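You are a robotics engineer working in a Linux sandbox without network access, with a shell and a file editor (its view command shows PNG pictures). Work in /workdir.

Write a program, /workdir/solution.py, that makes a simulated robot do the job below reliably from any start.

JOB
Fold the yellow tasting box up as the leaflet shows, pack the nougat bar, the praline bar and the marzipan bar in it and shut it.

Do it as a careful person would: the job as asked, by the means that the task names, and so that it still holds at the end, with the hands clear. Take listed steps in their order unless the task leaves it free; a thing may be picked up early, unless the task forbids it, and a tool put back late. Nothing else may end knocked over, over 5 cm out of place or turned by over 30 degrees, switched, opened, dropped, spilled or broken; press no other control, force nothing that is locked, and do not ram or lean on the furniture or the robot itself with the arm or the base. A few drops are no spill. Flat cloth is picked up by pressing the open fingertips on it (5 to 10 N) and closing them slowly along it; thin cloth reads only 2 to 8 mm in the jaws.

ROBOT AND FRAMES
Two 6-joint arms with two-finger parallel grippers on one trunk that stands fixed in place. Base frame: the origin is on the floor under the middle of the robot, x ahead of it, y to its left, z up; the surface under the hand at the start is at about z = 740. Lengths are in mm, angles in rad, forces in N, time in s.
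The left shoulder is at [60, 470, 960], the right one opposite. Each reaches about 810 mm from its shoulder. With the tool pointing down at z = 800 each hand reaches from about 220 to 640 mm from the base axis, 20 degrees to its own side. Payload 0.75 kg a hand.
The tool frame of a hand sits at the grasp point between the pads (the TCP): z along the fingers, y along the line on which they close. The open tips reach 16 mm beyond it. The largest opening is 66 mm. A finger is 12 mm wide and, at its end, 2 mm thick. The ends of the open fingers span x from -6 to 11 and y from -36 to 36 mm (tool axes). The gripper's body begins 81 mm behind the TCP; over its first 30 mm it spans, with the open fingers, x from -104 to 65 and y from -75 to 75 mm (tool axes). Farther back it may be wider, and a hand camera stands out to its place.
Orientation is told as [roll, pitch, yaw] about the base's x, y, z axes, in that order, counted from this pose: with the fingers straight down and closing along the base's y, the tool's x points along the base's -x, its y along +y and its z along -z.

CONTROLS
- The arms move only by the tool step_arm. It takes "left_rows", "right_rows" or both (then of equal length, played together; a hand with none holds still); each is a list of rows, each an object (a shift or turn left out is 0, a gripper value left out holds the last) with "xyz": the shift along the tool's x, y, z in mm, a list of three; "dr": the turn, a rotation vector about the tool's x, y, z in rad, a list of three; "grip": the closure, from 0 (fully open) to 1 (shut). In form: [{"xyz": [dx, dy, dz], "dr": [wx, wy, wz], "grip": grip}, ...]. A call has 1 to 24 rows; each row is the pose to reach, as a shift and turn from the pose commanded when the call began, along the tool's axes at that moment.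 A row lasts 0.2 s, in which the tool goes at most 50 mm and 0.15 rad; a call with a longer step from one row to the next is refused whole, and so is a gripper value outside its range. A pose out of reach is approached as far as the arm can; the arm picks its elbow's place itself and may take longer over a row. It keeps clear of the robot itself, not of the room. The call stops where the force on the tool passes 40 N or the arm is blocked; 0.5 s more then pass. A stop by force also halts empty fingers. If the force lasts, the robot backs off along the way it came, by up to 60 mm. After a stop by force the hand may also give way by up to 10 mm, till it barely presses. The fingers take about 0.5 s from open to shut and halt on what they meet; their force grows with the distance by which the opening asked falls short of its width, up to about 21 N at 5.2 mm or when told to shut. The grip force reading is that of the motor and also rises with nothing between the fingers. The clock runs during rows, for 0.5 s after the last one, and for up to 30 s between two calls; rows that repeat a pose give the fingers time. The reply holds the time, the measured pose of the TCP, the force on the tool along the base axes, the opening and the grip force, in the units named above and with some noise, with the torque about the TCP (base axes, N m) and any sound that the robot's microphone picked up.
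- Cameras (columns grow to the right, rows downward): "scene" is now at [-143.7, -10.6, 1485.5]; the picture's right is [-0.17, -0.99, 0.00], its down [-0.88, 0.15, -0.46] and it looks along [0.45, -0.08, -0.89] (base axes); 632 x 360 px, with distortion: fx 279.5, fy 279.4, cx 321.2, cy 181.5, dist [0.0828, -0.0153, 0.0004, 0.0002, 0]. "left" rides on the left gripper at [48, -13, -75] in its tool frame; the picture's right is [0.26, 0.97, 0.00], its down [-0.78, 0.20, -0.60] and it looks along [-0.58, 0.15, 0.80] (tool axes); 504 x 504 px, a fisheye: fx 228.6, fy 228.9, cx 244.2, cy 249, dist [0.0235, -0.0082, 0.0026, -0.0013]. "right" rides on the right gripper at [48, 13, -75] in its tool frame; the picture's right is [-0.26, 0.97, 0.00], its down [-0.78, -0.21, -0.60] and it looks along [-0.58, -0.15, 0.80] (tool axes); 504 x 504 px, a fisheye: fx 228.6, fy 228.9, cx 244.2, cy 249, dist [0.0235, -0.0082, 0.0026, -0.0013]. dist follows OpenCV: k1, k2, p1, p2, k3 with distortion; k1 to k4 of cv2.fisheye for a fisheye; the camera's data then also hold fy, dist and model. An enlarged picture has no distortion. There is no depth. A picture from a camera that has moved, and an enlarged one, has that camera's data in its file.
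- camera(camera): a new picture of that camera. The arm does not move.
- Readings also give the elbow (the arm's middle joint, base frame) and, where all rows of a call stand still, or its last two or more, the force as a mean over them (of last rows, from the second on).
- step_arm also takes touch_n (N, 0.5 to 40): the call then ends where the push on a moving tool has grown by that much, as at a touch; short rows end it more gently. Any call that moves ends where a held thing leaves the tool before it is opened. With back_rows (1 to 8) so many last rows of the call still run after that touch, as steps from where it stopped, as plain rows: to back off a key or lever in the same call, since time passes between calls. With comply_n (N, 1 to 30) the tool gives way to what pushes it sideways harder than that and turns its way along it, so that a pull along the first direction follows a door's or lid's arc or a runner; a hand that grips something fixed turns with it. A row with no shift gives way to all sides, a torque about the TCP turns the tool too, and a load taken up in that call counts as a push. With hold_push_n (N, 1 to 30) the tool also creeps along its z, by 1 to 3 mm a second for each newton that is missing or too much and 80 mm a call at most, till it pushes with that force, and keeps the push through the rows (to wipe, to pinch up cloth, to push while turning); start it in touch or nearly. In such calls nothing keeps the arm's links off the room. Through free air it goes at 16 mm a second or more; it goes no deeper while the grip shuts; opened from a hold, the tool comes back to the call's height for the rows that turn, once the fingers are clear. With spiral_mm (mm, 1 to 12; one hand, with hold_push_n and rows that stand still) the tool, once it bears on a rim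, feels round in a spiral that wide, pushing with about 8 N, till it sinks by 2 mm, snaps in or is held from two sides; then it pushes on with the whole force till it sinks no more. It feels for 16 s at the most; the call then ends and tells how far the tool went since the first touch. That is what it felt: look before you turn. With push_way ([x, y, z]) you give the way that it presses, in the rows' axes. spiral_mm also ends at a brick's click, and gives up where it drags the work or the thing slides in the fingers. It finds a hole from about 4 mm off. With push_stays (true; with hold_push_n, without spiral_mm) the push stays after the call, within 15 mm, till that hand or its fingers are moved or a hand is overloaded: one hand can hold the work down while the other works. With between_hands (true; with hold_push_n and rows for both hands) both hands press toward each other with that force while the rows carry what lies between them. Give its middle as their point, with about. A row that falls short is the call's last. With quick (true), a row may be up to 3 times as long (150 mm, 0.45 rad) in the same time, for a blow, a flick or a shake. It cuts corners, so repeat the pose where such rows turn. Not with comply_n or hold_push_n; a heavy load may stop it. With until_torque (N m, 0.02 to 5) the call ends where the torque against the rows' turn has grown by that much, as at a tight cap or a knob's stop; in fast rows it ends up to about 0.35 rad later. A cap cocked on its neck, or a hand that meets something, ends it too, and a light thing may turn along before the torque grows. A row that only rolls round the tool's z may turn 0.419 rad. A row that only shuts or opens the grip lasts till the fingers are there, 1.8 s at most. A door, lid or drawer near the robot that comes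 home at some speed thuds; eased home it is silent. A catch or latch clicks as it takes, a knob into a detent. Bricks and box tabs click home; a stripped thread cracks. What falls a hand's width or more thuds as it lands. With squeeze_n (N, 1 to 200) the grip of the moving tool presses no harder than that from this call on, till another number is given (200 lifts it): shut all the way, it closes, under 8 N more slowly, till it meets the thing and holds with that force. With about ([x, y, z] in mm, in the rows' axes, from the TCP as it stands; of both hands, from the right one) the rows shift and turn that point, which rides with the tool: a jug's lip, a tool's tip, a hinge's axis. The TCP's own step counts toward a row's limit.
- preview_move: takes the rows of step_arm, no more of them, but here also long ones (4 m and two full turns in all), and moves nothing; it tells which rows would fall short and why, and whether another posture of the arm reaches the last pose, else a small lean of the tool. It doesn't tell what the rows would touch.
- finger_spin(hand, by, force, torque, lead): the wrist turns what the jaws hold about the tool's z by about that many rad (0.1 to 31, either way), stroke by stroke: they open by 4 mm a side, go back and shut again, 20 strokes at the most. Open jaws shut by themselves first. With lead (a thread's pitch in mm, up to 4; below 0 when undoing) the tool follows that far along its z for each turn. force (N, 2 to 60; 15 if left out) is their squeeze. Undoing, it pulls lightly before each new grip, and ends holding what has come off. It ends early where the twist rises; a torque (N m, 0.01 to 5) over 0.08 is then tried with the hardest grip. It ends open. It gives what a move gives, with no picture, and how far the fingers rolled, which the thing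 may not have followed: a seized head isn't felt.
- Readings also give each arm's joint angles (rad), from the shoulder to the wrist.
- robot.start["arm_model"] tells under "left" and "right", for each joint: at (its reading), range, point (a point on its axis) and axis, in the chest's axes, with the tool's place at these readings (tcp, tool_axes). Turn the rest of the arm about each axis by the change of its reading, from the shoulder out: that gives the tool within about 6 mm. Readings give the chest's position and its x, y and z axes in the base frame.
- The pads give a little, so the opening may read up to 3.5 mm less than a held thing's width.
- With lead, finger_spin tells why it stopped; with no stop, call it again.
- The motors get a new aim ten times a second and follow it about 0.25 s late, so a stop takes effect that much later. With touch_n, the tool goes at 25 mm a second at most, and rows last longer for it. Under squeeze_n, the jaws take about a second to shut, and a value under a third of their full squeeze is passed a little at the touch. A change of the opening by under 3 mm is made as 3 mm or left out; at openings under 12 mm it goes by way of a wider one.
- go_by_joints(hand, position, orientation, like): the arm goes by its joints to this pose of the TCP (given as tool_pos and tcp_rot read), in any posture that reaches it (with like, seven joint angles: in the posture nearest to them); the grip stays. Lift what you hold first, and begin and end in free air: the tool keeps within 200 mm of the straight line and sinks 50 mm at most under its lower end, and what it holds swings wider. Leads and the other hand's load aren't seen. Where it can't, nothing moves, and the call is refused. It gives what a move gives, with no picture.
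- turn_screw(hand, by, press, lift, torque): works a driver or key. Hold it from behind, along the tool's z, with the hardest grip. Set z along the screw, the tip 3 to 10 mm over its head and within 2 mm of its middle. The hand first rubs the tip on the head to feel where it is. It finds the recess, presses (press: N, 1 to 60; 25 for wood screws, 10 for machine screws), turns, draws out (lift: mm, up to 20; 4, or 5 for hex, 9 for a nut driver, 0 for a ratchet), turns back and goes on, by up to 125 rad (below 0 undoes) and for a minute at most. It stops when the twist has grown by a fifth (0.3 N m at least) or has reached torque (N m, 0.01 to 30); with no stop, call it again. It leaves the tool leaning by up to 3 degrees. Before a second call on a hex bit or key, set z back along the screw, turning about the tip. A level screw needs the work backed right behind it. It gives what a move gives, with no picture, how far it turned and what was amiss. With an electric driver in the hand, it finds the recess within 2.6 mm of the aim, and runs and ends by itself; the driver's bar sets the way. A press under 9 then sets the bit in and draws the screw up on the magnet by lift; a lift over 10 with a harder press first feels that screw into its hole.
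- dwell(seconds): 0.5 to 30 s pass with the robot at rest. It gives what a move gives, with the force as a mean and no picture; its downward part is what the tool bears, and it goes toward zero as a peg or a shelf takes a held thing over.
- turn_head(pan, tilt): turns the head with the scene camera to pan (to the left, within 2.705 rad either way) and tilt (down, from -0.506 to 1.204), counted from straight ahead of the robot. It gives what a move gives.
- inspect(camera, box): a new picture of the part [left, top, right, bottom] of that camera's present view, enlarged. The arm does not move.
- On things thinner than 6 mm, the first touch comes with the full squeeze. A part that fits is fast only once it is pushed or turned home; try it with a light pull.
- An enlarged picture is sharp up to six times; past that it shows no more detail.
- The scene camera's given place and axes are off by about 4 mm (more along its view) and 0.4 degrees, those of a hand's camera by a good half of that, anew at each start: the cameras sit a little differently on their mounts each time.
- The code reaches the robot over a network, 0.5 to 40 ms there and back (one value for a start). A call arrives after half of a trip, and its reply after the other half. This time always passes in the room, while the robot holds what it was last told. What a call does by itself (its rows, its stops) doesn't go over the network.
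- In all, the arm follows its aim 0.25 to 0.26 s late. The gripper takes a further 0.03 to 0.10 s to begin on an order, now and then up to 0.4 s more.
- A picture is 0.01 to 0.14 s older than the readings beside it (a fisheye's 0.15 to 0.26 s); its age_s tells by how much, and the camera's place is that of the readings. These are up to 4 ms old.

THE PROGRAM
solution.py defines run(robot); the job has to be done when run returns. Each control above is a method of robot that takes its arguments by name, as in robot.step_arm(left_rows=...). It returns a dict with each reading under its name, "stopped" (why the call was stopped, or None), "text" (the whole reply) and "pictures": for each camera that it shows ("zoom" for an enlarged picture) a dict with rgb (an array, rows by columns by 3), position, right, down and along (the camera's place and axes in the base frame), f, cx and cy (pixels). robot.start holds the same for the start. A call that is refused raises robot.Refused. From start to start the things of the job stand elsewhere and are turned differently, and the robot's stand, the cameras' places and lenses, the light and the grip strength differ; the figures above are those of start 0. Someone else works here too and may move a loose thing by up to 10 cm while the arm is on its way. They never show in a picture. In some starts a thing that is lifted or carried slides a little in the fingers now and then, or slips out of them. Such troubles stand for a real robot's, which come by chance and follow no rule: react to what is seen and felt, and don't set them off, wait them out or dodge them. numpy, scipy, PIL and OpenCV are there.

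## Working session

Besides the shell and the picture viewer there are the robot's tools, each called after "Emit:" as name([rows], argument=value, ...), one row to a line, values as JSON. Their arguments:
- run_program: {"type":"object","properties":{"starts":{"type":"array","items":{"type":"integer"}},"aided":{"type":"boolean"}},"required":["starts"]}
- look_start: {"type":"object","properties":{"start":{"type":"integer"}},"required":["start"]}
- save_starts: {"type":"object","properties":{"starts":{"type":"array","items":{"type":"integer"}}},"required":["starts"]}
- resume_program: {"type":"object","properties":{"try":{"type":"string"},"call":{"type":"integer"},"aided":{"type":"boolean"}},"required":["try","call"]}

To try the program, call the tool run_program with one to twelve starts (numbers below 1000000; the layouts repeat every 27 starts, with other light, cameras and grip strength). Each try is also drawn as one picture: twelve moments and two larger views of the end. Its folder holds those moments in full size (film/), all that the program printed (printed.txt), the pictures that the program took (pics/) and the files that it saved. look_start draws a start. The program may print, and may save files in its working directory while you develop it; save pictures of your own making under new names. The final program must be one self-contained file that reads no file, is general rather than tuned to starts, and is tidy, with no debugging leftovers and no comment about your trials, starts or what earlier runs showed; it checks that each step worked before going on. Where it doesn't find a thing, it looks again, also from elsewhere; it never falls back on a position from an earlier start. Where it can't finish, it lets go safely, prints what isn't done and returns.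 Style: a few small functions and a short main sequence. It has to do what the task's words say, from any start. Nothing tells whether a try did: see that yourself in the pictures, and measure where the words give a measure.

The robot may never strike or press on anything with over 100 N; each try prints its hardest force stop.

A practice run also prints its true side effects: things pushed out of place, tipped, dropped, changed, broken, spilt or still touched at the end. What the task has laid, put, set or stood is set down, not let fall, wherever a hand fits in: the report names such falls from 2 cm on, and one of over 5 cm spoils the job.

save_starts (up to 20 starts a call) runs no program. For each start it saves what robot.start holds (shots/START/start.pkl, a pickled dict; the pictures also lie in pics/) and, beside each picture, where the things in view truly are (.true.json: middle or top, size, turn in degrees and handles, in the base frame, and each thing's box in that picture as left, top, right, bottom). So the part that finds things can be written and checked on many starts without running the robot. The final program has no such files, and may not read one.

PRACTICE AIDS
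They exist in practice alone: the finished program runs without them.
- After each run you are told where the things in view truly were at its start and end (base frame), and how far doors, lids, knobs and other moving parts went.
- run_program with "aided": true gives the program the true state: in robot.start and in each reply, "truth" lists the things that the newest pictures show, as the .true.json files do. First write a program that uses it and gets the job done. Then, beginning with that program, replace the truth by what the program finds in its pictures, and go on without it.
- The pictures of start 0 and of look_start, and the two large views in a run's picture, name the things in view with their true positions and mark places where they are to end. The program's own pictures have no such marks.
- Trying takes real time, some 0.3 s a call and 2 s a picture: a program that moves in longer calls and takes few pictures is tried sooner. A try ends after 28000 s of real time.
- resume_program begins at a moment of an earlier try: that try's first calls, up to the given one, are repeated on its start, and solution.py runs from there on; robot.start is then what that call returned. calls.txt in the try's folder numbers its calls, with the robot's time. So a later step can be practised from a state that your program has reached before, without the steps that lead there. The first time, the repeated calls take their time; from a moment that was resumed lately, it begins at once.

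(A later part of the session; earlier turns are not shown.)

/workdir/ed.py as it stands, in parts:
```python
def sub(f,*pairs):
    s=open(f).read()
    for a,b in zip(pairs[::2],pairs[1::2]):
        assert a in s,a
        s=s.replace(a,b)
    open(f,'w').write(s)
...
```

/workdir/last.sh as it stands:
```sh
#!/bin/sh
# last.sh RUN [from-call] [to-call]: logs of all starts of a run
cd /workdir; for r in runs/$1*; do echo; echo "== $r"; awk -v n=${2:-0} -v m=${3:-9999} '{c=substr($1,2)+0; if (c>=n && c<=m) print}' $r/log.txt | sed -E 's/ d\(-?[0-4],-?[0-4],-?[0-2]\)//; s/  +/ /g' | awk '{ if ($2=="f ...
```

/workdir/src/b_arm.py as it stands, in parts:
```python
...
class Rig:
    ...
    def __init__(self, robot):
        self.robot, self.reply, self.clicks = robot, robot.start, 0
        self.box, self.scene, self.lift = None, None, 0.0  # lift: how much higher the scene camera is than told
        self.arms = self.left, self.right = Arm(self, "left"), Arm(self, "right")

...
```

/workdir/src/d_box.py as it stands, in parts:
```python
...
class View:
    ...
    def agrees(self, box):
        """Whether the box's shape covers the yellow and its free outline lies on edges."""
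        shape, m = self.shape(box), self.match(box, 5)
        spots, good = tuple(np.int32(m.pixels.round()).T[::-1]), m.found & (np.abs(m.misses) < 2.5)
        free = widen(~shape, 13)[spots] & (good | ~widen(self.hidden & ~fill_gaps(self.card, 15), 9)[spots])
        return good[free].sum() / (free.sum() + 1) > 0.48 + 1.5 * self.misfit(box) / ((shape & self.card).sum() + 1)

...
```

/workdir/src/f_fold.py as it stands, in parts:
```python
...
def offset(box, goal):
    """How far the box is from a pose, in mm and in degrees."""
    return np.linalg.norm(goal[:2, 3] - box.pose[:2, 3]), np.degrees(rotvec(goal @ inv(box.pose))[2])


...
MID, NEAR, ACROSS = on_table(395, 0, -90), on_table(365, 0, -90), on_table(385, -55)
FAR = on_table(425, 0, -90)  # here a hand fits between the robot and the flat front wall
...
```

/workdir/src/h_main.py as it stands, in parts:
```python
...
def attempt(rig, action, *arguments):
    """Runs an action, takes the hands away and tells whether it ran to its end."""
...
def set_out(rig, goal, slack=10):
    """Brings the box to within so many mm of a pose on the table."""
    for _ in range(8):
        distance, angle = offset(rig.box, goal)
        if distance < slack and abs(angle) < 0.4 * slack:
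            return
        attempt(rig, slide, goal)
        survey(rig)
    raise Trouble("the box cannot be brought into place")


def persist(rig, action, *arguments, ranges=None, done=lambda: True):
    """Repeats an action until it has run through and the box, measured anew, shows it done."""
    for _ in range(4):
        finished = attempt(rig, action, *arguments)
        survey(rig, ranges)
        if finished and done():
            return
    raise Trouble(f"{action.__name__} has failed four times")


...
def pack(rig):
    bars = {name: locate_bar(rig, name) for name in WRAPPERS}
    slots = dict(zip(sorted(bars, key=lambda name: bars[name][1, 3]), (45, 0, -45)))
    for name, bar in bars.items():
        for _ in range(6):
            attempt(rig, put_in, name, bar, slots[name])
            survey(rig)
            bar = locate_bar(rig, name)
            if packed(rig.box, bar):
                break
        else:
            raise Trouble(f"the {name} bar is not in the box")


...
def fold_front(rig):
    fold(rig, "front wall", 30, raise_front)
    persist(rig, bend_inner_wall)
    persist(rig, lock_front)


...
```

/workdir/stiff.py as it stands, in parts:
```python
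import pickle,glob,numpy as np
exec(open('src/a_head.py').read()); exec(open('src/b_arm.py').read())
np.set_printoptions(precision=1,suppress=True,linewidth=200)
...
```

View /workdir/m.png

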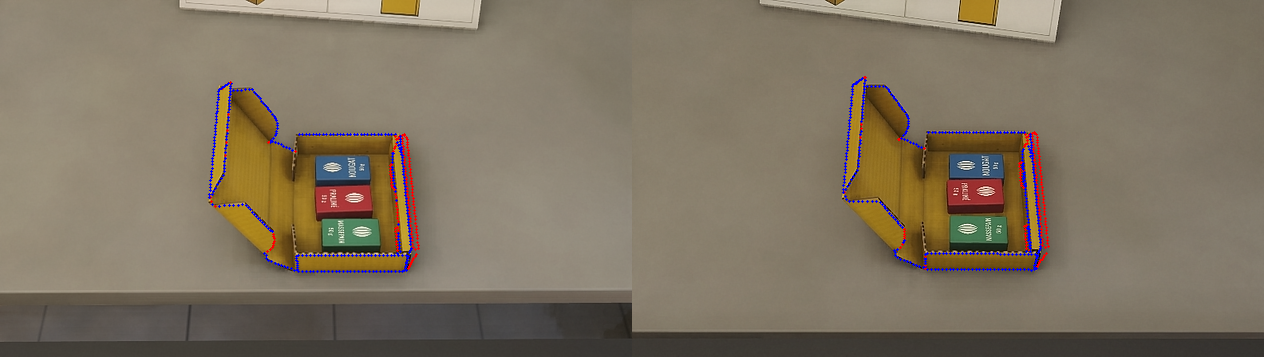

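```bash
cd /workdir && W=330 ./last.sh 090_start5 200 340; grep -n "def fold_front" -A12 src_090/h_main.py; cat mock.py | head -60
```

```text
== runs/090_start5
 | held (-38, 20) [-38,20,5] | look r [-2,1,-1] 0.01 405,2,-88 | peek NEAR 4 rail-dummy 207 | survey 0.02 404,2,-89 RFE=85
#213 fold_ear right 1 | look l [1,1,0] 0.01 404,2,-89 | held (-38, -20) [-38,-20,5] | look r [-1,0,0] 0.01 405,1,-89 | peek NEAR 4 rail-dummy 223 | survey 0.02 405,2,-89 RBE=84
#229 MARK after 3 fold_ears t 353.7 real 425
#229 pry_front | look l [0,-1,0] 0.01 405,2,-89 | held (-38, 22) [-39,22,5] | look r [2,0,-1] 0.01 427,7,-90 (82,2)/(84,1) (78,2)/(78,-3) (77,3)/(78,5) (47,46)/(62,46) (84,51)/(84,58) | survey 0.02 430,7,-88
#246 pry_front | look l [0,-1,0] 0.01 430,7,-88 WT=14 | held (-38, 22) [-40,22,5] | look r [-1,-1,-1] 0.01 431,8,-88 (84,1)/(85,1) (69,0)/(78,-3) (55,4)/(78,5) (43,36)/(62,46) (84,52)/(84,58) | survey 0.02 431,9,-88
#261 raise_front | look l [1,0,0] 0.01 431,9,-88 FW=10/0 WT=15/32 | held (-38, 22) [-39,22,5] | look r [2,0,0] 0.02 432,11,-88 WT=15/29 FW=10/0 (73,1)/(72,2) (-1,24)/(-2,28) | peek 434,12,-87 WT=16/29 FW=92/0 LS=80 LFE=97/86 RFE=101/85 (62,15)/(62,22) | peek NEAR 9 rail-finger 270 | survey 0.03 434,12,-87 LFE=84 RFE=85
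#277 bend_inner_wall | look l [-1,1,1] 0.01 434,12,-87 FW=48 | held (-38, 22) [-40,22,5] | look r [-1,1,2] 0.01 433,14,-88 | look r [0,0,0] 0.02 434,16,-86 WT=50 FW=42 | survey 0.02 435,14,-85
#294 lock_front | look l [0,0,0] 0.01 435,14,-85 | held (-38, 22) [-39,22,5] | look r [-1,0,0] 0.02 436,14,-86 IW=2/123 FW=42/49 | look l [1,0,0] 0.02 435,17,-85 tilt1 RFE=90 IW=117/110 FW=90 WT=62/70 RS=87 LFE=90 LS=87
#318 TXT heard: click, click | survey 0.02 434,20,-85 WT=85
#323 MARK after 4 fold_front t 515.4 real 637
#324 bar nougat [ 427. -408.] nou(424,-410,750,-77) pra(564,-250,750,142) mar(345,330,750,-23)
#326 slide_tray | look r [0,0,-1] 0.02 434,20,-85 IW=94 | survey 0.02 367,3,-90
#338 start_back | look r [0,0,-1] 0.02 367,3,-90
114:def fold_front(rig):
115-    fold(rig, "wall top", 10, pry_front)
116-    fold(rig, "front wall", 30, raise_front)
117-    persist(rig, bend_inner_wall)
118-    persist(rig, lock_front)
119-
120-
121-def fold_wings(rig):
122-    clear_table(rig)
123-    set_out(rig, NEAR, slide_tray)
124-    fold(rig, "back wall", 9, start_back)
125-    fold(rig, "left lid wing", 82, bend_on_lid, rig.left, "left lid wing", 155, (30, 156), 180)
126-    fold(rig, "right lid wing", 82, bend_on_lid, rig.right, "right lid wing", 155, (20, 156), 30)
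"""kinematic smoke test of solution.py: python3 mock.py [start]"""
import sys,os,pickle,copy,inspect,json,types
os.makedirs('/tmp/mock',exist_ok=True); src=open('/workdir/solution.py').read(); os.chdir('/tmp/mock')
exec(compile(src,'solution.py','exec'))
k=sys.argv[1] if len(sys.argv)>1 else '2'
RES=dict(fold_side=lambda l:{l['name']:82},pry_front=lambda l:{'wall top':20},start_back=lambda l:{'back wall':18},bend_on_lid=lambda l:{l['name']:l['top']*.58})
class Mock:
    class Refused(Exception): pass
    def __init__(s):
        s.start=pickle.load(open(f'/workdir/shots/{k}/start.pkl','rb')); s.r={a:b for a,b in s.start.items() if a!='pictures'}; s.r['text']=''
        s.cmd={}; s.mount={}; s.held=None; s.thick={}
        for n in 'left','right':
            s.cmd[n]=s.tcp(n); s.mount[n]=inv(s.cmd[n])@camera_pose(s.start['pictures'][n]); sd=1 if n=='right' else -1
            s.cmd[n]=links(sd,solve(sd,s.cmd[n]@shift(TIP))+FRICTION.mean(0))[-1]@shift(-TIP)
        T=json.load(open(f'/workdir/shots/{k}/pics/000_scene.true.json')); T=T['things'] if isinstance(T,dict) else T
        s.bars={'nougat':on_table(412,-315,-68),'praline':on_table(576,-235,72),'marzipan':on_table(358,284,-5)}
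        for t in T:
            if t['name']=='yellow tasting box': s.box=Box(on_table(*t['centre'][:2],t['yaw']))
            if t['name'].endswith('bar'): s.bars[t['name'].split()[0]]=on_table(*t['centre'][:2],t['yaw'])
        s.scene=dict(s.start['pictures']['scene'],position=np.array([-130.8,0,1498.9]),right=-Y,down=np.array([-.7843,0,-.6204]),along=np.array([.6204,0,-.7843]))
    def tcp(s,n):
        m=shift(s.r[n+'_tool_pos']); m[:3,:3]=Rotation.from_euler('xyz',s.r[n+'_tcp_rot']).as_matrix()*[-1,1,-1]; return m
    def stack(s): return {f.function:f.frame.f_locals for f in inspect.stack(0)}
    def go(s,n,m):
        s.cmd[n]=m; sd=1 if n=='right' else -1; m=links(sd,solve(sd,m@shift(TIP))-FRICTION.mean(0))[-1]; st=s.stack()
        if 'play' in st: a=getattr(st['play']['self'],n); m=links(sd,a.goal)[-1]
        m=m@shift(-TIP); s.r[n+'_tool_pos']=m[:3,3].tolist(); s.r[n+'_tcp_rot']=Rotation.from_matrix(m[:3,:3]*[-1,1,-1]).as_euler('xyz').tolist()
    def step_arm(s,**kw):
        st=s.stack(); json.dumps(kw)
        for n in 'left','right':
            if n+'_rows' in kw:
                rows=kw[n+'_rows']; assert len(rows)<=24; r=rows[-1]; s.go(n,s.cmd[n]@shift(r['xyz'])@turn(r['dr'])); g=66*(1-r['grip'])
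                if g>1: s.thick[n]=None
                elif s.thick.get(n) is None:
                    s.thick[n]=0 if 'approach' in st else next((v for f,v in dict(fold_ear=3,bend_inner_wall=3,roll_front=8,take_box=9,pick=35).items() if f in st),0)
                    if 'pick' in st: s.held=n,st['pick']['name'],inv(s.tcp(n))@s.bars[st['pick']['name']]
                s.r[n+'_finger_gap']=g if g>1 else s.thick[n]
                if s.held and s.held[0]==n:
                    s.bars[s.held[1]]=s.tcp(n)@s.held[2]
                    if g>1: s.held=None
        s.r['time_s']+=.5+.2*len(rows)
        for f in RES:
            if f in st: s.later=RES[f](st[f])
        if 'rig' in st.get('attempt',{}): s.rig=st['attempt']['rig']
        return dict(s.r,pictures={},text='heard: click, click' if 'lock_front' in st and 'press' in st and 'hold' not in st else '')
    def go_by_joints(s,hand,position,orientation,like):
        m=shift(position); m[:3,:3]=Rotation.from_euler('xyz',orientation).as_matrix()*[-1,1,-1]; s.go(hand,m); return s.dwell()
    def dwell(s,**k): return dict(s.r,pictures={})
    turn_head=dwell
    def render(s,P):
        if getattr(s,'rig',None):
            s.box=copy.deepcopy(s.rig.box); s.rig=None
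            if 'survey' in s.stack(): s.box.angles.update(s.__dict__.pop('later',{}))
        im=np.full(P['rgb'].shape,140,np.uint8); V=inv(camera_pose(P)); polys=[]
        for fr,(_,o) in zip(s.box.frames().values(),PANELS.values()):
            c=np.column_stack([o,np.full(len(o),1.5)]); p=apply(V@fr,np.linspace(c,np.roll(c,-1,0),8,endpoint=False,axis=1).reshape(-1,3))
            cv2.fillPoly(im,[np.int32(project(P,p)*16)],(190,160,30),cv2.LINE_8,4)
        pts,tn,ins,pn=s.box.visible_edges(P['position'])
        for a,t,i in zip(pts,tn,ins): cv2.line(im,*[tuple(int(v*16) for v in project(P,apply(V,a+(a-i)*.8+e*t))) for e in(-2,2)],(140,130,120),1,cv2.LINE_8,4)
        for n,b in s.bars.items(): cv2.fillPoly(im,[cv2.convexHull(np.int32(project(P,apply(V@b,BAR))*16))],(150*np.exp(1.2*np.array(WRAPPERS[n]))).tolist(),cv2.LINE_8,4)
```

```bash
cd /workdir && cat ed.py && python3 - <<'E'
from ed import *
sub('src/d_box.py','> 0.48 + 1.5','> 0.45 + 1.5')
sub('src/h_main.py','''    """Brings the box to within so many mm of a pose on the table."""
    for _ in range(8):
        distance, angle = offset(rig.box, goal)
        if distance < slack and abs(angle) < 0.4 * slack:''','''    """Brings the box to within so many mm of a pose on the table."""
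    rig.place = goal
    for _ in range(8):
        distance, angle = offset(rig.box, goal)
        if distance < slack and abs(angle) < 2 + slack / 5:''')
sub('src/h_main.py','''        finished = attempt(rig, action, *arguments)
''','''        set_out(rig, rig.place, 40)
        finished = attempt(rig, action, *arguments)
''')
sub('src/h_main.py','''def fold_front(rig):
''','''def fold_front(rig):
    rig.place = FAR
''')
sub('src/h_main.py','''            attempt(rig, put_in, name, bar, slots[name])
''','''            set_out(rig, NEAR, 40)
            attempt(rig, put_in, name, bar, slots[name])
''')
sub('src/b_arm.py','''        self.box, self.scene, self.lift = None, None, 0.0  # lift: how much higher the scene camera is than told
''','''        self.box, self.place = None, None  # the box and where it is meant to stand
        self.scene, self.lift = None, 0.0  # the scene camera's data and how much higher it is than told
''')
E
./mk.sh; python3 mock.py | tail -5
```

```text
def sub(f,*pairs):
    s=open(f).read()
    for a,b in zip(pairs[::2],pairs[1::2]):
        assert a in s,a
        s=s.replace(a,b)
    open(f,'w').write(s)
def put(f,name,text):
    """replace top-level def or method"""
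    import re
    s=open(f).read(); m=re.search(r'^( *)def '+name+r'\(.*?(?=^\1(?:def |class |# ---|[A-Z_, ]+ = )|^(?:def |class |# ---|[A-Z_, ]+ = )|\Z)',s,re.S|re.M); assert m,name
    tail=s[m.start():m.end()]; nl=len(tail)-len(tail.rstrip('\n'))
    open(f,'w').write(s[:m.start()]+text.strip('\n')+'\n'*nl+s[m.end():])
#482 MARK after 8 shut t 694.5000000000006 real 28
```

Emit:
run_program(starts=[0,4,7,8,9,10], aided=true)

```text
start 0: the program ran to its end; ended at 594 s after 361 calls; force stops 0; side effects: none; picture: runs/091_start0/film.png
truly, at the start (base frame, mm): yellow tasting box middle [451.0, 51.0, 741.0], turned -165.0 degrees; nougat bar middle [348.0, -268.0, 750.0], turned -109.0 degrees; yellow tasting box inside top [451.0, 49.0, 743.0], turned -165.0 degrees; praline bar middle [462.0, -299.0, 750.0], turned -160.0 degrees; marzipan bar middle [493.0, 418.0, 750.0], turned -143.0 degrees; yellow tasting box inner wall middle [418.0, 170.0, 741.0], turned to 0.0 degrees (shut 90.0, open 0.0); yellow tasting box wall top middle [424.0, 149.0, 741.0], turned to -0.0 degrees (shut 90.0, open 0.0); yellow tasting box front wall middle [429.0, 128.0, 741.0], turned to -0.0 degrees (shut 90.0, open 0.0); yellow tasting box right back ear middle [375.0, -52.0, 741.0], turned to 0.0 degrees (shut 90.0, open 0.0); yellow tasting box right lid wing middle [405.0, -125.0, 741.0], turned to 0.0 degrees (shut 90.0, open 0.0); yellow tasting box right front ear middle [333.0, 102.0, 741.0], turned to -0.0 degrees (shut 90.0, open 0.0); yellow tasting box right side middle [354.0, 24.0, 741.0], turned to 0.0 degrees (shut 90.0, open 0.0); yellow tasting box left front ear middle [526.0, 155.0, 741.0], turned to 0.0 degrees (shut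 90.0, open 0.0); yellow tasting box lid middle [492.0, -99.0, 741.0], turned to -0.0 degrees (shut 90.0, open 0.0); yellow tasting box back wall middle [472.0, -27.0, 741.0], turned to -0.0 degrees (shut 90.0, open 0.0); yellow tasting box lid flap middle [510.0, -167.0, 741.0], turned to 0.0 degrees (shut 90.0, open 0.0)
truly, at the end (base frame, mm): yellow tasting box middle [389.0, -44.0, 777.0], turned 1.0 degrees; nougat bar middle [348.0, -268.0, 750.0], turned -109.0 degrees; yellow tasting box inside top [389.0, -42.0, 777.0], turned 1.0 degrees; praline bar middle [462.0, -299.0, 750.0], turned -160.0 degrees; marzipan bar middle [493.0, 418.0, 750.0], turned -143.0 degrees; yellow tasting box lid flap middle [385.0, 164.0, 754.0], turned to 56.9 degrees (shut 90.0, open 0.0); yellow tasting box left front ear middle [331.0, -82.0, 826.0], turned to 89.4 degrees (shut 90.0, open 0.0); yellow tasting box front wall middle [390.0, -84.0, 828.0], turned to 89.2 degrees (shut 90.0, open 0.0); yellow tasting box wall top middle [390.0, -71.0, 841.0], turned to 82.7 degrees (shut 90.0, open 0.0); yellow tasting box inner wall middle [390.0, -78.0, 824.0], turned to 96.1 degrees (shut 90.0, open 0.0); yellow tasting box left lid wing middle [296.0, 100.0, 742.0], turned to 1.3 degrees (shut 90.0, open 0.0); yellow tasting box lid middle [386.0, 100.0, 742.0], turned to 0.2 degrees (shut 90.0, open 0.0); yellow tasting box left side middle [307.0, -35.0, 792.0], turned to 88.5 degrees (shut 90.0, open 0.0); yellow tasting box right lid wing middle [476.0, 104.0, 742.0], turned to 0.1 degrees (shut 90.0, open 0.0)
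truly, parts that move: yellow tasting box inner wall turns from 90 (shut) to 0 (open) degrees: 0 at the start, 0 to 110.2 on the way, 96.1 at the end; yellow tasting box wall top turns from 90 (shut) to 0 (open) degrees: -0 at the start, -0.2 to 89.7 on the way, 82.7 at the end; yellow tasting box front wall turns from 90 (shut) to 0 (open) degrees: -0 at the start, -0.1 to 92.6 on the way, 89.2 at the end; yellow tasting box right back ear turns from 90 (shut) to 0 (open) degrees: 0 at the start, -2.5 to 144.8 on the way, 82.3 at the end; yellow tasting box right lid wing turns from 90 (shut) to 0 (open) degrees: 0 at the start, 0 to 0.1 on the way, 0.1 at the end; yellow tasting box right front ear turns from 90 (shut) to 0 (open) degrees: -0 at the start, -2.5 to 146.9 on the way, 89.4 at the end; yellow tasting box right side turns from 90 (shut) to 0 (open) degrees: 0 at the start, 0 to 135.5 on the way, 88.5 at the end; yellow tasting box left front ear turns from 90 (shut) to 0 (open) degrees: 0 at the start, -14.7 to 147.8 on the way, 89.4 at the end

start 4: the program ran to its end; ended at 585 s after 361 calls; force stops 0; side effects: none; picture: runs/091_start4/film.png
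truly, at the start (base frame, mm): yellow tasting box middle [478.0, -55.0, 741.0], turned 7.0 degrees; nougat bar middle [370.0, -277.0, 750.0], turned 1.0 degrees; yellow tasting box inside top [478.0, -53.0, 743.0], turned 7.0 degrees; praline bar middle [570.0, -272.0, 750.0], turned -176.0 degrees; marzipan bar middle [487.0, 314.0, 750.0], turned -165.0 degrees; yellow tasting box left lid wing middle [369.0, 91.0, 741.0], turned to 0.0 degrees (shut 90.0, open 0.0); yellow tasting box left back ear middle [369.0, 12.0, 741.0], turned to 0.0 degrees (shut 90.0, open 0.0); yellow tasting box inner wall middle [493.0, -178.0, 741.0], turned to 0.0 degrees (shut 90.0, open 0.0); yellow tasting box lid middle [459.0, 99.0, 741.0], turned to -0.0 degrees (shut 90.0, open 0.0); yellow tasting box lid flap middle [450.0, 169.0, 741.0], turned to 0.0 degrees (shut 90.0, open 0.0); yellow tasting box wall top middle [490.0, -156.0, 741.0], turned to -0.0 degrees (shut 90.0, open 0.0); yellow tasting box left front ear middle [389.0, -147.0, 741.0], turned to 0.0 degrees (shut 90.0, open 0.0); yellow tasting box front wall middle [488.0, -135.0, 741.0], turned to -0.0 degrees (shut 90.0, open 0.0); yellow tasting box back wall middle [468.0, 25.0, 741.0], turned to -0.0 degrees (shut 90.0, open 0.0); yellow tasting box left side middle [378.0, -67.0, 741.0], turned to 0.0 degrees (shut 90.0, open 0.0); yellow tasting box right lid wing middle [548.0, 113.0, 741.0], turned to 0.0 degrees (shut 90.0, open 0.0)
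truly, at the end (base frame, mm): yellow tasting box middle [385.0, -46.0, 778.0], turned 0.0 degrees; nougat bar middle [370.0, -277.0, 750.0], turned 1.0 degrees; yellow tasting box inside top [385.0, -43.0, 778.0], turned 0.0 degrees; praline bar middle [570.0, -272.0, 750.0], turned -176.0 degrees; marzipan bar middle [487.0, 314.0, 750.0], turned -165.0 degrees; yellow tasting box lid flap middle [383.0, 162.0, 754.0], turned to 57.7 degrees (shut 90.0, open 0.0); yellow tasting box left front ear middle [326.0, -82.0, 828.0], turned to 89.4 degrees (shut 90.0, open 0.0); yellow tasting box front wall middle [385.0, -84.0, 830.0], turned to 89.2 degrees (shut 90.0, open 0.0); yellow tasting box wall top middle [385.0, -70.0, 843.0], turned to 83.1 degrees (shut 90.0, open 0.0); yellow tasting box inner wall middle [385.0, -78.0, 826.0], turned to 95.8 degrees (shut 90.0, open 0.0); yellow tasting box left lid wing middle [293.0, 99.0, 742.0], turned to 1.4 degrees (shut 90.0, open 0.0); yellow tasting box lid middle [384.0, 98.0, 742.0], turned to 0.0 degrees (shut 90.0, open 0.0); yellow tasting box left side middle [303.0, -35.0, 793.0], turned to 88.5 degrees (shut 90.0, open 0.0); yellow tasting box right lid wing middle [474.0, 101.0, 742.0], turned to 0.2 degrees (shut 90.0, open 0.0); yellow tasting box right side middle [467.0, -34.0, 793.0], turned to 88.5 degrees (shut 90.0, open 0.0)
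truly, parts that move: yellow tasting box left lid wing turns from 90 (shut) to 0 (open) degrees: 0 at the start, 0 to 4.5 on the way, 1.4 at the end; yellow tasting box left back ear turns from 90 (shut) to 0 (open) degrees: 0 at the start, -14.1 to 145.7 on the way, 82.6 at the end; yellow tasting box inner wall turns from 90 (shut) to 0 (open) degrees: 0 at the start, 0 to 114.8 on the way, 95.8 at the end; yellow tasting box lid turns from 90 (shut) to 0 (open) degrees: -0 at the start, -0.1 to 9.3 on the way, 0 at the end; yellow tasting box lid flap turns from 90 (shut) to 0 (open) degrees: 0 at the start, 0 to 101.5 on the way, 57.7 at the end; yellow tasting box wall top turns from 90 (shut) to 0 (open) degrees: -0 at the start, -0.1 to 93.1 on the way, 83.1 at the end; yellow tasting box left front ear turns from 90 (shut) to 0 (open) degrees: 0 at the start, -14.1 to 146.5 on the way, 89.4 at the end; yellow tasting box front wall turns from 90 (shut) to 0 (open) degrees: -0 at the start, -3.9 to 92.4 on the way, 89.2 at the end

start 7: the program ran to its end; ended at 205 s after 174 calls; force stops 4, the hardest at 40 N; side effects: none; picture: runs/091_start7/film.png
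truly, at the start (base frame, mm): yellow tasting box middle [479.0, 103.0, 741.0], turned 15.0 degrees; nougat bar middle [546.0, -268.0, 750.0], turned -113.0 degrees; yellow tasting box inside top [478.0, 105.0, 743.0], turned 15.0 degrees; praline bar middle [638.0, -196.0, 750.0], turned 121.0 degrees; marzipan bar middle [323.0, -6.0, 750.0], turned 88.0 degrees; yellow tasting box left side middle [382.0, 77.0, 741.0], turned to 0.0 degrees (shut 90.0, open 0.0); yellow tasting box left back ear middle [361.0, 153.0, 741.0], turned to 0.0 degrees (shut 90.0, open 0.0); yellow tasting box left front ear middle [404.0, -1.0, 741.0], turned to 0.0 degrees (shut 90.0, open 0.0); yellow tasting box left lid wing middle [350.0, 231.0, 741.0], turned to 0.0 degrees (shut 90.0, open 0.0); yellow tasting box back wall middle [457.0, 180.0, 741.0], turned to -0.0 degrees (shut 90.0, open 0.0); yellow tasting box front wall middle [500.0, 26.0, 741.0], turned to -0.0 degrees (shut 90.0, open 0.0); yellow tasting box lid middle [437.0, 253.0, 741.0], turned to -0.0 degrees (shut 90.0, open 0.0); yellow tasting box wall top middle [506.0, 5.0, 741.0], turned to -0.0 degrees (shut 90.0, open 0.0); yellow tasting box inner wall middle [511.0, -16.0, 741.0], turned to 0.0 degrees (shut 90.0, open 0.0); yellow tasting box lid flap middle [419.0, 321.0, 741.0], turned to 0.0 degrees (shut 90.0, open 0.0); yellow tasting box right side middle [575.0, 130.0, 741.0], turned to 0.0 degrees (shut 90.0, open 0.0)
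truly, at the end (base frame, mm): yellow tasting box middle [399.0, 5.0, 742.0], turned -91.0 degrees; nougat bar middle [546.0, -268.0, 750.0], turned -113.0 degrees; yellow tasting box inside top [401.0, 5.0, 743.0], turned -91.0 degrees; praline bar middle [638.0, -196.0, 750.0], turned 121.0 degrees; marzipan bar middle [319.0, 388.0, 750.0], turned 125.0 degrees; yellow tasting box left front ear middle [320.0, 107.0, 742.0], turned to 0.1 degrees (shut 90.0, open 0.0); yellow tasting box right front ear middle [316.0, -93.0, 742.0], turned to 0.1 degrees (shut 90.0, open 0.0); yellow tasting box left side middle [401.0, 105.0, 741.0], turned to -0.0 degrees (shut 90.0, open 0.0); yellow tasting box right side middle [397.0, -95.0, 742.0], turned to 0.1 degrees (shut 90.0, open 0.0); yellow tasting box left back ear middle [480.0, 103.0, 742.0], turned to 0.1 degrees (shut 90.0, open 0.0); yellow tasting box right back ear middle [476.0, -96.0, 742.0], turned to 0.1 degrees (shut 90.0, open 0.0); class paper cup middle [303.0, 783.0, 788.0], turned -45.0 degrees
truly, parts that move: yellow tasting box left side turns from 90 (shut) to 0 (open) degrees: 0 at the start, -0.1 to 0.1 on the way, -0 at the end; yellow tasting box left back ear turns from 90 (shut) to 0 (open) degrees: 0 at the start, 0 to 0.1 on the way, 0.1 at the end; yellow tasting box left front ear turns from 90 (shut) to 0 (open) degrees: 0 at the start, 0 to 0.1 on the way, 0.1 at the end; yellow tasting box left lid wing turns from 90 (shut) to 0 (open) degrees: 0 at the start, 0 to 0.2 on the way, 0.2 at the end; yellow tasting box back wall turns from 90 (shut) to 0 (open) degrees: -0 at the start, -0.1 to -0 on the way, -0 at the end; yellow tasting box front wall turns from 90 (shut) to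 0 (open) degrees: -0 at the start, -0.1 to -0 on the way, 0 at the end; yellow tasting box lid turns from 90 (shut) to 0 (open) degrees: -0 at the start, -0 to 0.1 on the way, 0 at the end; yellow tasting box wall top turns from 90 (shut) to 0 (open) degrees: -0 at the start, -0 to 0.5 on the way, 0.4 at the end

start 8: the program ran to its end; ended at 684 s after 410 calls; force stops 0; side effects: none; picture: runs/091_start8/film.png
truly, at the start (base frame, mm): yellow tasting box middle [484.0, 77.0, 741.0], turned -33.0 degrees; nougat bar middle [575.0, -227.0, 750.0], turned -35.0 degrees; yellow tasting box inside top [485.0, 78.0, 743.0], turned -33.0 degrees; praline bar middle [377.0, -240.0, 750.0], turned -175.0 degrees; marzipan bar middle [394.0, 271.0, 750.0], turned 78.0 degrees; yellow tasting box left side middle [400.0, 132.0, 741.0], turned to 0.0 degrees (shut 90.0, open 0.0); yellow tasting box left front ear middle [356.0, 64.0, 741.0], turned to 0.0 degrees (shut 90.0, open 0.0); yellow tasting box left back ear middle [444.0, 198.0, 741.0], turned to 0.0 degrees (shut 90.0, open 0.0); yellow tasting box front wall middle [440.0, 10.0, 741.0], turned to -0.0 degrees (shut 90.0, open 0.0); yellow tasting box wall top middle [428.0, -9.0, 741.0], turned to -0.0 degrees (shut 90.0, open 0.0); yellow tasting box inner wall middle [417.0, -27.0, 741.0], turned to 0.0 degrees (shut 90.0, open 0.0); yellow tasting box back wall middle [528.0, 144.0, 741.0], turned to -0.0 degrees (shut 90.0, open 0.0); yellow tasting box left lid wing middle [495.0, 258.0, 741.0], turned to 0.0 degrees (shut 90.0, open 0.0); yellow tasting box right front ear middle [524.0, -45.0, 741.0], turned to -0.0 degrees (shut 90.0, open 0.0); yellow tasting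 box lid middle [569.0, 207.0, 741.0], turned to -0.0 degrees (shut 90.0, open 0.0); yellow tasting box right side middle [568.0, 22.0, 741.0], turned to 0.0 degrees (shut 90.0, open 0.0)
truly, at the end (base frame, mm): yellow tasting box middle [388.0, -35.0, 779.0], turned 2.0 degrees; nougat bar middle [589.0, -360.0, 750.0], turned -54.0 degrees; yellow tasting box inside top [388.0, -33.0, 780.0], turned 2.0 degrees; praline bar middle [485.0, -292.0, 750.0], turned -174.0 degrees; marzipan bar middle [414.0, 379.0, 750.0], turned 87.0 degrees; yellow tasting box lid flap middle [382.0, 171.0, 753.0], turned to 56.8 degrees (shut 90.0, open 0.0); yellow tasting box left front ear middle [330.0, -71.0, 830.0], turned to 89.4 degrees (shut 90.0, open 0.0); yellow tasting box front wall middle [390.0, -73.0, 832.0], turned to 89.2 degrees (shut 90.0, open 0.0); yellow tasting box wall top middle [389.0, -58.0, 845.0], turned to 81.8 degrees (shut 90.0, open 0.0); yellow tasting box inner wall middle [389.0, -66.0, 829.0], turned to 97.0 degrees (shut 90.0, open 0.0); yellow tasting box left lid wing middle [294.0, 107.0, 742.0], turned to 1.3 degrees (shut 90.0, open 0.0); yellow tasting box lid middle [384.0, 107.0, 742.0], turned to -0.0 degrees (shut 90.0, open 0.0); yellow tasting box right lid wing middle [475.0, 112.0, 742.0], turned to 0.1 degrees (shut 90.0, open 0.0); yellow tasting box left side middle [306.0, -26.0, 794.0], turned to 88.5 degrees (shut 90.0, open 0.0); yellow tasting box left back ear middle [326.0, 22.0, 757.0], turned to 83.2 degrees (shut 90.0, open 0.0)
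truly, parts that move: yellow tasting box left side turns from 90 (shut) to 0 (open) degrees: 0 at the start, 0 to 135.9 on the way, 88.5 at the end; yellow tasting box left front ear turns from 90 (shut) to 0 (open) degrees: 0 at the start, -3.5 to 151.2 on the way, 89.4 at the end; yellow tasting box left back ear turns from 90 (shut) to 0 (open) degrees: 0 at the start, -3.5 to 147.8 on the way, 83.2 at the end; yellow tasting box front wall turns from 90 (shut) to 0 (open) degrees: -0 at the start, -0.1 to 91.3 on the way, 89.2 at the end; yellow tasting box wall top turns from 90 (shut) to 0 (open) degrees: -0 at the start, -0.2 to 87.5 on the way, 81.8 at the end; yellow tasting box inner wall turns from 90 (shut) to 0 (open) degrees: 0 at the start, 0 to 109.6 on the way, 97 at the end; yellow tasting box back wall turns from 90 (shut) to 0 (open) degrees: -0 at the start, -0.1 to 89.7 on the way, 38 at the end; yellow tasting box left lid wing turns from 90 (shut) to 0 (open) degrees: 0 at the start, 0 to 4.4 on the way, 1.3 at the end

start 9: the program ran to its end; ended at 551 s after 329 calls; force stops 0; side effects: none; picture: runs/091_start9/film.png
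truly, at the start (base frame, mm): yellow tasting box middle [389.0, -120.0, 741.0], turned -88.0 degrees; nougat bar middle [434.0, -333.0, 750.0], turned 38.0 degrees; yellow tasting box inside top [391.0, -120.0, 743.0], turned -88.0 degrees; praline bar middle [618.0, -309.0, 750.0], turned 114.0 degrees; marzipan bar middle [544.0, 343.0, 750.0], turned -80.0 degrees; yellow tasting box left front ear middle [305.0, -23.0, 741.0], turned to 0.0 degrees (shut 90.0, open 0.0); yellow tasting box right side middle [393.0, -220.0, 741.0], turned to 0.0 degrees (shut 90.0, open 0.0); yellow tasting box left side middle [386.0, -20.0, 741.0], turned to 0.0 degrees (shut 90.0, open 0.0); yellow tasting box right back ear middle [472.0, -217.0, 741.0], turned to 0.0 degrees (shut 90.0, open 0.0); yellow tasting box right front ear middle [312.0, -222.0, 741.0], turned to 0.0 degrees (shut 90.0, open 0.0); yellow tasting box wall top middle [287.0, -123.0, 741.0], turned to -0.0 degrees (shut 90.0, open 0.0); yellow tasting box front wall middle [309.0, -123.0, 741.0], turned to -0.0 degrees (shut 90.0, open 0.0); yellow tasting box inner wall middle [266.0, -124.0, 741.0], turned to -0.0 degrees (shut 90.0, open 0.0); yellow tasting box right lid wing middle [550.0, -205.0, 741.0], turned to 0.0 degrees (shut 90.0, open 0.0); yellow tasting box left back ear middle [465.0, -17.0, 741.0], turned to 0.0 degrees (shut 90.0, open 0.0); yellow tasting box back wall middle [470.0, -117.0, 741.0], turned to -0.0 degrees (shut 90.0, open 0.0)
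truly, at the end (base frame, mm): yellow tasting box middle [378.0, -48.0, 778.0], turned 1.0 degrees; nougat bar middle [434.0, -333.0, 750.0], turned 38.0 degrees; yellow tasting box inside top [378.0, -46.0, 778.0], turned 1.0 degrees; praline bar middle [618.0, -309.0, 750.0], turned 114.0 degrees; marzipan bar middle [544.0, 343.0, 750.0], turned -80.0 degrees; yellow tasting box lid flap middle [376.0, 160.0, 753.0], turned to 56.2 degrees (shut 90.0, open 0.0); yellow tasting box left front ear middle [320.0, -85.0, 828.0], turned to 89.4 degrees (shut 90.0, open 0.0); yellow tasting box front wall middle [379.0, -87.0, 830.0], turned to 89.2 degrees (shut 90.0, open 0.0); yellow tasting box wall top middle [379.0, -73.0, 843.0], turned to 82.4 degrees (shut 90.0, open 0.0); yellow tasting box inner wall middle [379.0, -80.0, 826.0], turned to 96.4 degrees (shut 90.0, open 0.0); yellow tasting box left lid wing middle [286.0, 97.0, 742.0], turned to 1.4 degrees (shut 90.0, open 0.0); yellow tasting box lid middle [377.0, 95.0, 742.0], turned to -0.0 degrees (shut 90.0, open 0.0); yellow tasting box left side middle [296.0, -38.0, 793.0], turned to 88.7 degrees (shut 90.0, open 0.0); yellow tasting box right lid wing middle [467.0, 99.0, 742.0], turned to 0.2 degrees (shut 90.0, open 0.0); yellow tasting box right side middle [460.0, -36.0, 793.0], turned to 88.7 degrees (shut 90.0, open 0.0)
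truly, parts that move: yellow tasting box left front ear turns from 90 (shut) to 0 (open) degrees: 0 at the start, -13.6 to 143.7 on the way, 89.4 at the end; yellow tasting box right side turns from 90 (shut) to 0 (open) degrees: 0 at the start, 0 to 139.4 on the way, 88.7 at the end; yellow tasting box left side turns from 90 (shut) to 0 (open) degrees: 0 at the start, -0.1 to 140.6 on the way, 88.7 at the end; yellow tasting box right back ear turns from 90 (shut) to 0 (open) degrees: 0 at the start, -11 to 147 on the way, 82.9 at the end; yellow tasting box right front ear turns from 90 (shut) to 0 (open) degrees: 0 at the start, -11 to 152.5 on the way, 89.4 at the end; yellow tasting box wall top turns from 90 (shut) to 0 (open) degrees: -0 at the start, -0 to 93 on the way, 82.4 at the end; yellow tasting box front wall turns from 90 (shut) to 0 (open) degrees: -0 at the start, -0.1 to 91.9 on the way, 89.2 at the end; yellow tasting box inner wall turns from 90 (shut) to 0 (open) degrees: -0 at the start, -0 to 116.4 on the way, 96.4 at the end

start 10: the program ran to its end; ended at 904 s after 571 calls; force stops 0; side effects: none; picture: runs/091_start10/film.png
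truly, at the start (base frame, mm): yellow tasting box middle [416.0, -53.0, 741.0], turned -10.0 degrees; nougat bar middle [519.0, -245.0, 750.0], turned 122.0 degrees; yellow tasting box inside top [416.0, -52.0, 743.0], turned -10.0 degrees; praline bar middle [359.0, -250.0, 750.0], turned -62.0 degrees; marzipan bar middle [400.0, 366.0, 750.0], turned -51.0 degrees; yellow tasting box left lid wing middle [353.0, 117.0, 741.0], turned to 0.0 degrees (shut 90.0, open 0.0); yellow tasting box left back ear middle [331.0, 42.0, 741.0], turned to 0.0 degrees (shut 90.0, open 0.0); yellow tasting box lid middle [442.0, 100.0, 741.0], turned to -0.0 degrees (shut 90.0, open 0.0); yellow tasting box left front ear middle [304.0, -116.0, 741.0], turned to 0.0 degrees (shut 90.0, open 0.0); yellow tasting box back wall middle [429.0, 26.0, 741.0], turned to -0.0 degrees (shut 90.0, open 0.0); yellow tasting box wall top middle [399.0, -154.0, 741.0], turned to -0.0 degrees (shut 90.0, open 0.0); yellow tasting box inner wall middle [395.0, -175.0, 741.0], turned to 0.0 degrees (shut 90.0, open 0.0); yellow tasting box front wall middle [402.0, -132.0, 741.0], turned to -0.0 degrees (shut 90.0, open 0.0); yellow tasting box lid flap middle [454.0, 169.0, 741.0], turned to 0.0 degrees (shut 90.0, open 0.0); yellow tasting box left side middle [317.0, -37.0, 741.0], turned to 0.0 degrees (shut 90.0, open 0.0); yellow tasting box right lid wing middle [531.0, 87.0, 741.0], turned to 0.0 degrees (shut 90.0, open 0.0)
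truly, at the end (base frame, mm): yellow tasting box middle [376.0, -58.0, 741.0], turned 2.0 degrees; yellow tasting box inside top [376.0, -57.0, 743.0], turned 2.0 degrees; yellow tasting box wall top middle [378.0, -117.0, 779.0], turned to 88.5 degrees (shut 90.0, open 0.0); yellow tasting box front wall middle [378.0, -120.0, 760.0], turned to 89.1 degrees (shut 90.0, open 0.0); yellow tasting box inner wall middle [378.0, -113.0, 760.0], turned to 90.4 degrees (shut 90.0, open 0.0); yellow tasting box lid flap middle [377.0, -108.0, 763.0], turned to 84.2 degrees (shut 90.0, open 0.0); yellow tasting box left side middle [294.0, -61.0, 760.0], turned to 89.1 degrees (shut 90.0, open 0.0); yellow tasting box left lid wing middle [299.0, -55.0, 764.0], turned to 90.8 degrees (shut 90.0, open 0.0); yellow tasting box lid middle [376.0, -51.0, 778.0], turned to 94.8 degrees (shut 90.0, open 0.0); yellow tasting box right side middle [458.0, -56.0, 760.0], turned to 89.1 degrees (shut 90.0, open 0.0)
truly, parts that move: yellow tasting box left lid wing turns from 90 (shut) to 0 (open) degrees: 0 at the start, 0 to 155.2 on the way, 90.8 at the end; yellow tasting box left back ear turns from 90 (shut) to 0 (open) degrees: 0 at the start, -5.7 to 148.5 on the way, 89.1 at the end; yellow tasting box lid turns from 90 (shut) to 0 (open) degrees: -0 at the start, -1 to 94.8 on the way, 94.8 at the end; yellow tasting box left front ear turns from 90 (shut) to 0 (open) degrees: 0 at the start, -5.7 to 149.9 on the way, 89.4 at the end; yellow tasting box back wall turns from 90 (shut) to 0 (open) degrees: -0 at the start, -1.7 to 90.7 on the way, 86 at the end; yellow tasting box wall top turns from 90 (shut) to 0 (open) degrees: -0 at the start, -0.1 to 90.5 on the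 way, 88.5 at the end; yellow tasting box inner wall turns from 90 (shut) to 0 (open) degrees: 0 at the start, 0 to 124.4 on the way, 90.4 at the end; yellow tasting box front wall turns from 90 (shut) to 0 (open) degrees: -0 at the start, -0 to 92.7 on the way, 89.1 at the end
```

```bash
cd /workdir; python3 sm.py 091
```

```text
091_start0 #21slide #36slide #49slide #65side=80 #107side=84 #136ear=84 #153ear=84 #169ear=83 #186ear=82 #202raise #230bend #250lock #283slide #297back #317onlid <<the box is not as it was [(bend_on_lid, 1129), (land, 928), (look, 1566)]>> #329onlid=57/43(mis0.33!) 
   #361 EXC nt', 1637), ('steps', 1590), ('fold_lid', 1430), ('fold', 1368), ('persist', 1360), ('survey', 1570), ('survey', 719)] Trouble('the box is not found')
091_start4 #21slide #36slide #51slide #64slide #80side=82 #121side=84 #150ear=83 #167ear=82 #183ear=83 #200ear=83 #216raise #243bend #261lock #295slide #309back #329onlid=58/50(mis0.40!) 
   #361 EXC nt', 1637), ('steps', 1590), ('fold_lid', 1430), ('fold', 1368), ('persist', 1360), ('survey', 1570), ('survey', 719)] Trouble('the box is not found')
091_start7 #22aside #41slide #54slide #67slide #80slide #96side <<stopped in row 2 (right hand):  at 40 N  [(fold_side, 977), (pry, 937), (_fmove, 1608)]>> #115side <<stopped in row 3 (right hand):  at 40 N  [(fold_side, 977), (pry, 938), (_fmove, 1608)]>> #135side <<stopped in row 2 (right hand):  at 40 N  [(fold_side, 977), (pry, 937), (_fmove, 1608)]>> #154side <<stopped in row 1 (right hand):  at 40 N  [(fold_side, 977), (pry, 938), (_fmove, 1608)]>> 
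   #174 EXC #174 EXC [('experiment', 1637), ('steps', 1590), ('fold_sides', 1406), ('fold', 1368), ('persist', 1363)] Trouble('fold_side has failed four times')
091_start8 #20aside #40aside #58aside #73slide #86slide #99slide #115side=85 #156side=81 #182ear=85 #199ear=84 #215ear=83 #232ear #248raise #274bend #291lock #325slide #338back #358back #378onlid=57/47(mis0.36!) 
   #410 EXC nt', 1637), ('steps', 1590), ('fold_lid', 1430), ('fold', 1368), ('persist', 1360), ('survey', 1570), ('survey', 719)] Trouble('the box is not found')
091_start9 #21slide #34slide #50side=83 #91side=84 #120ear=81 #137ear=84 #153ear=86 #170ear=83 #186raise #212bend #230lock #264slide #277back #297onlid=56/63(mis0.42!) 
   #329 EXC nt', 1637), ('steps', 1590), ('fold_lid', 1430), ('fold', 1368), ('persist', 1360), ('survey', 1570), ('survey', 719)] Trouble('the box is not found')
091_start10 #21aside #37slide #52slide #65slide #81side=81 #120side=82 #148ear=84 #165ear=84 #181ear=83 #198ear=83 #214raise #241bend #258lock #299slide #313back #333onlid=56/88 #362slide #374onlid=92/114 #408onlid=95 #446in #472in #494in #529slide #543shut=95 DONE #571
```

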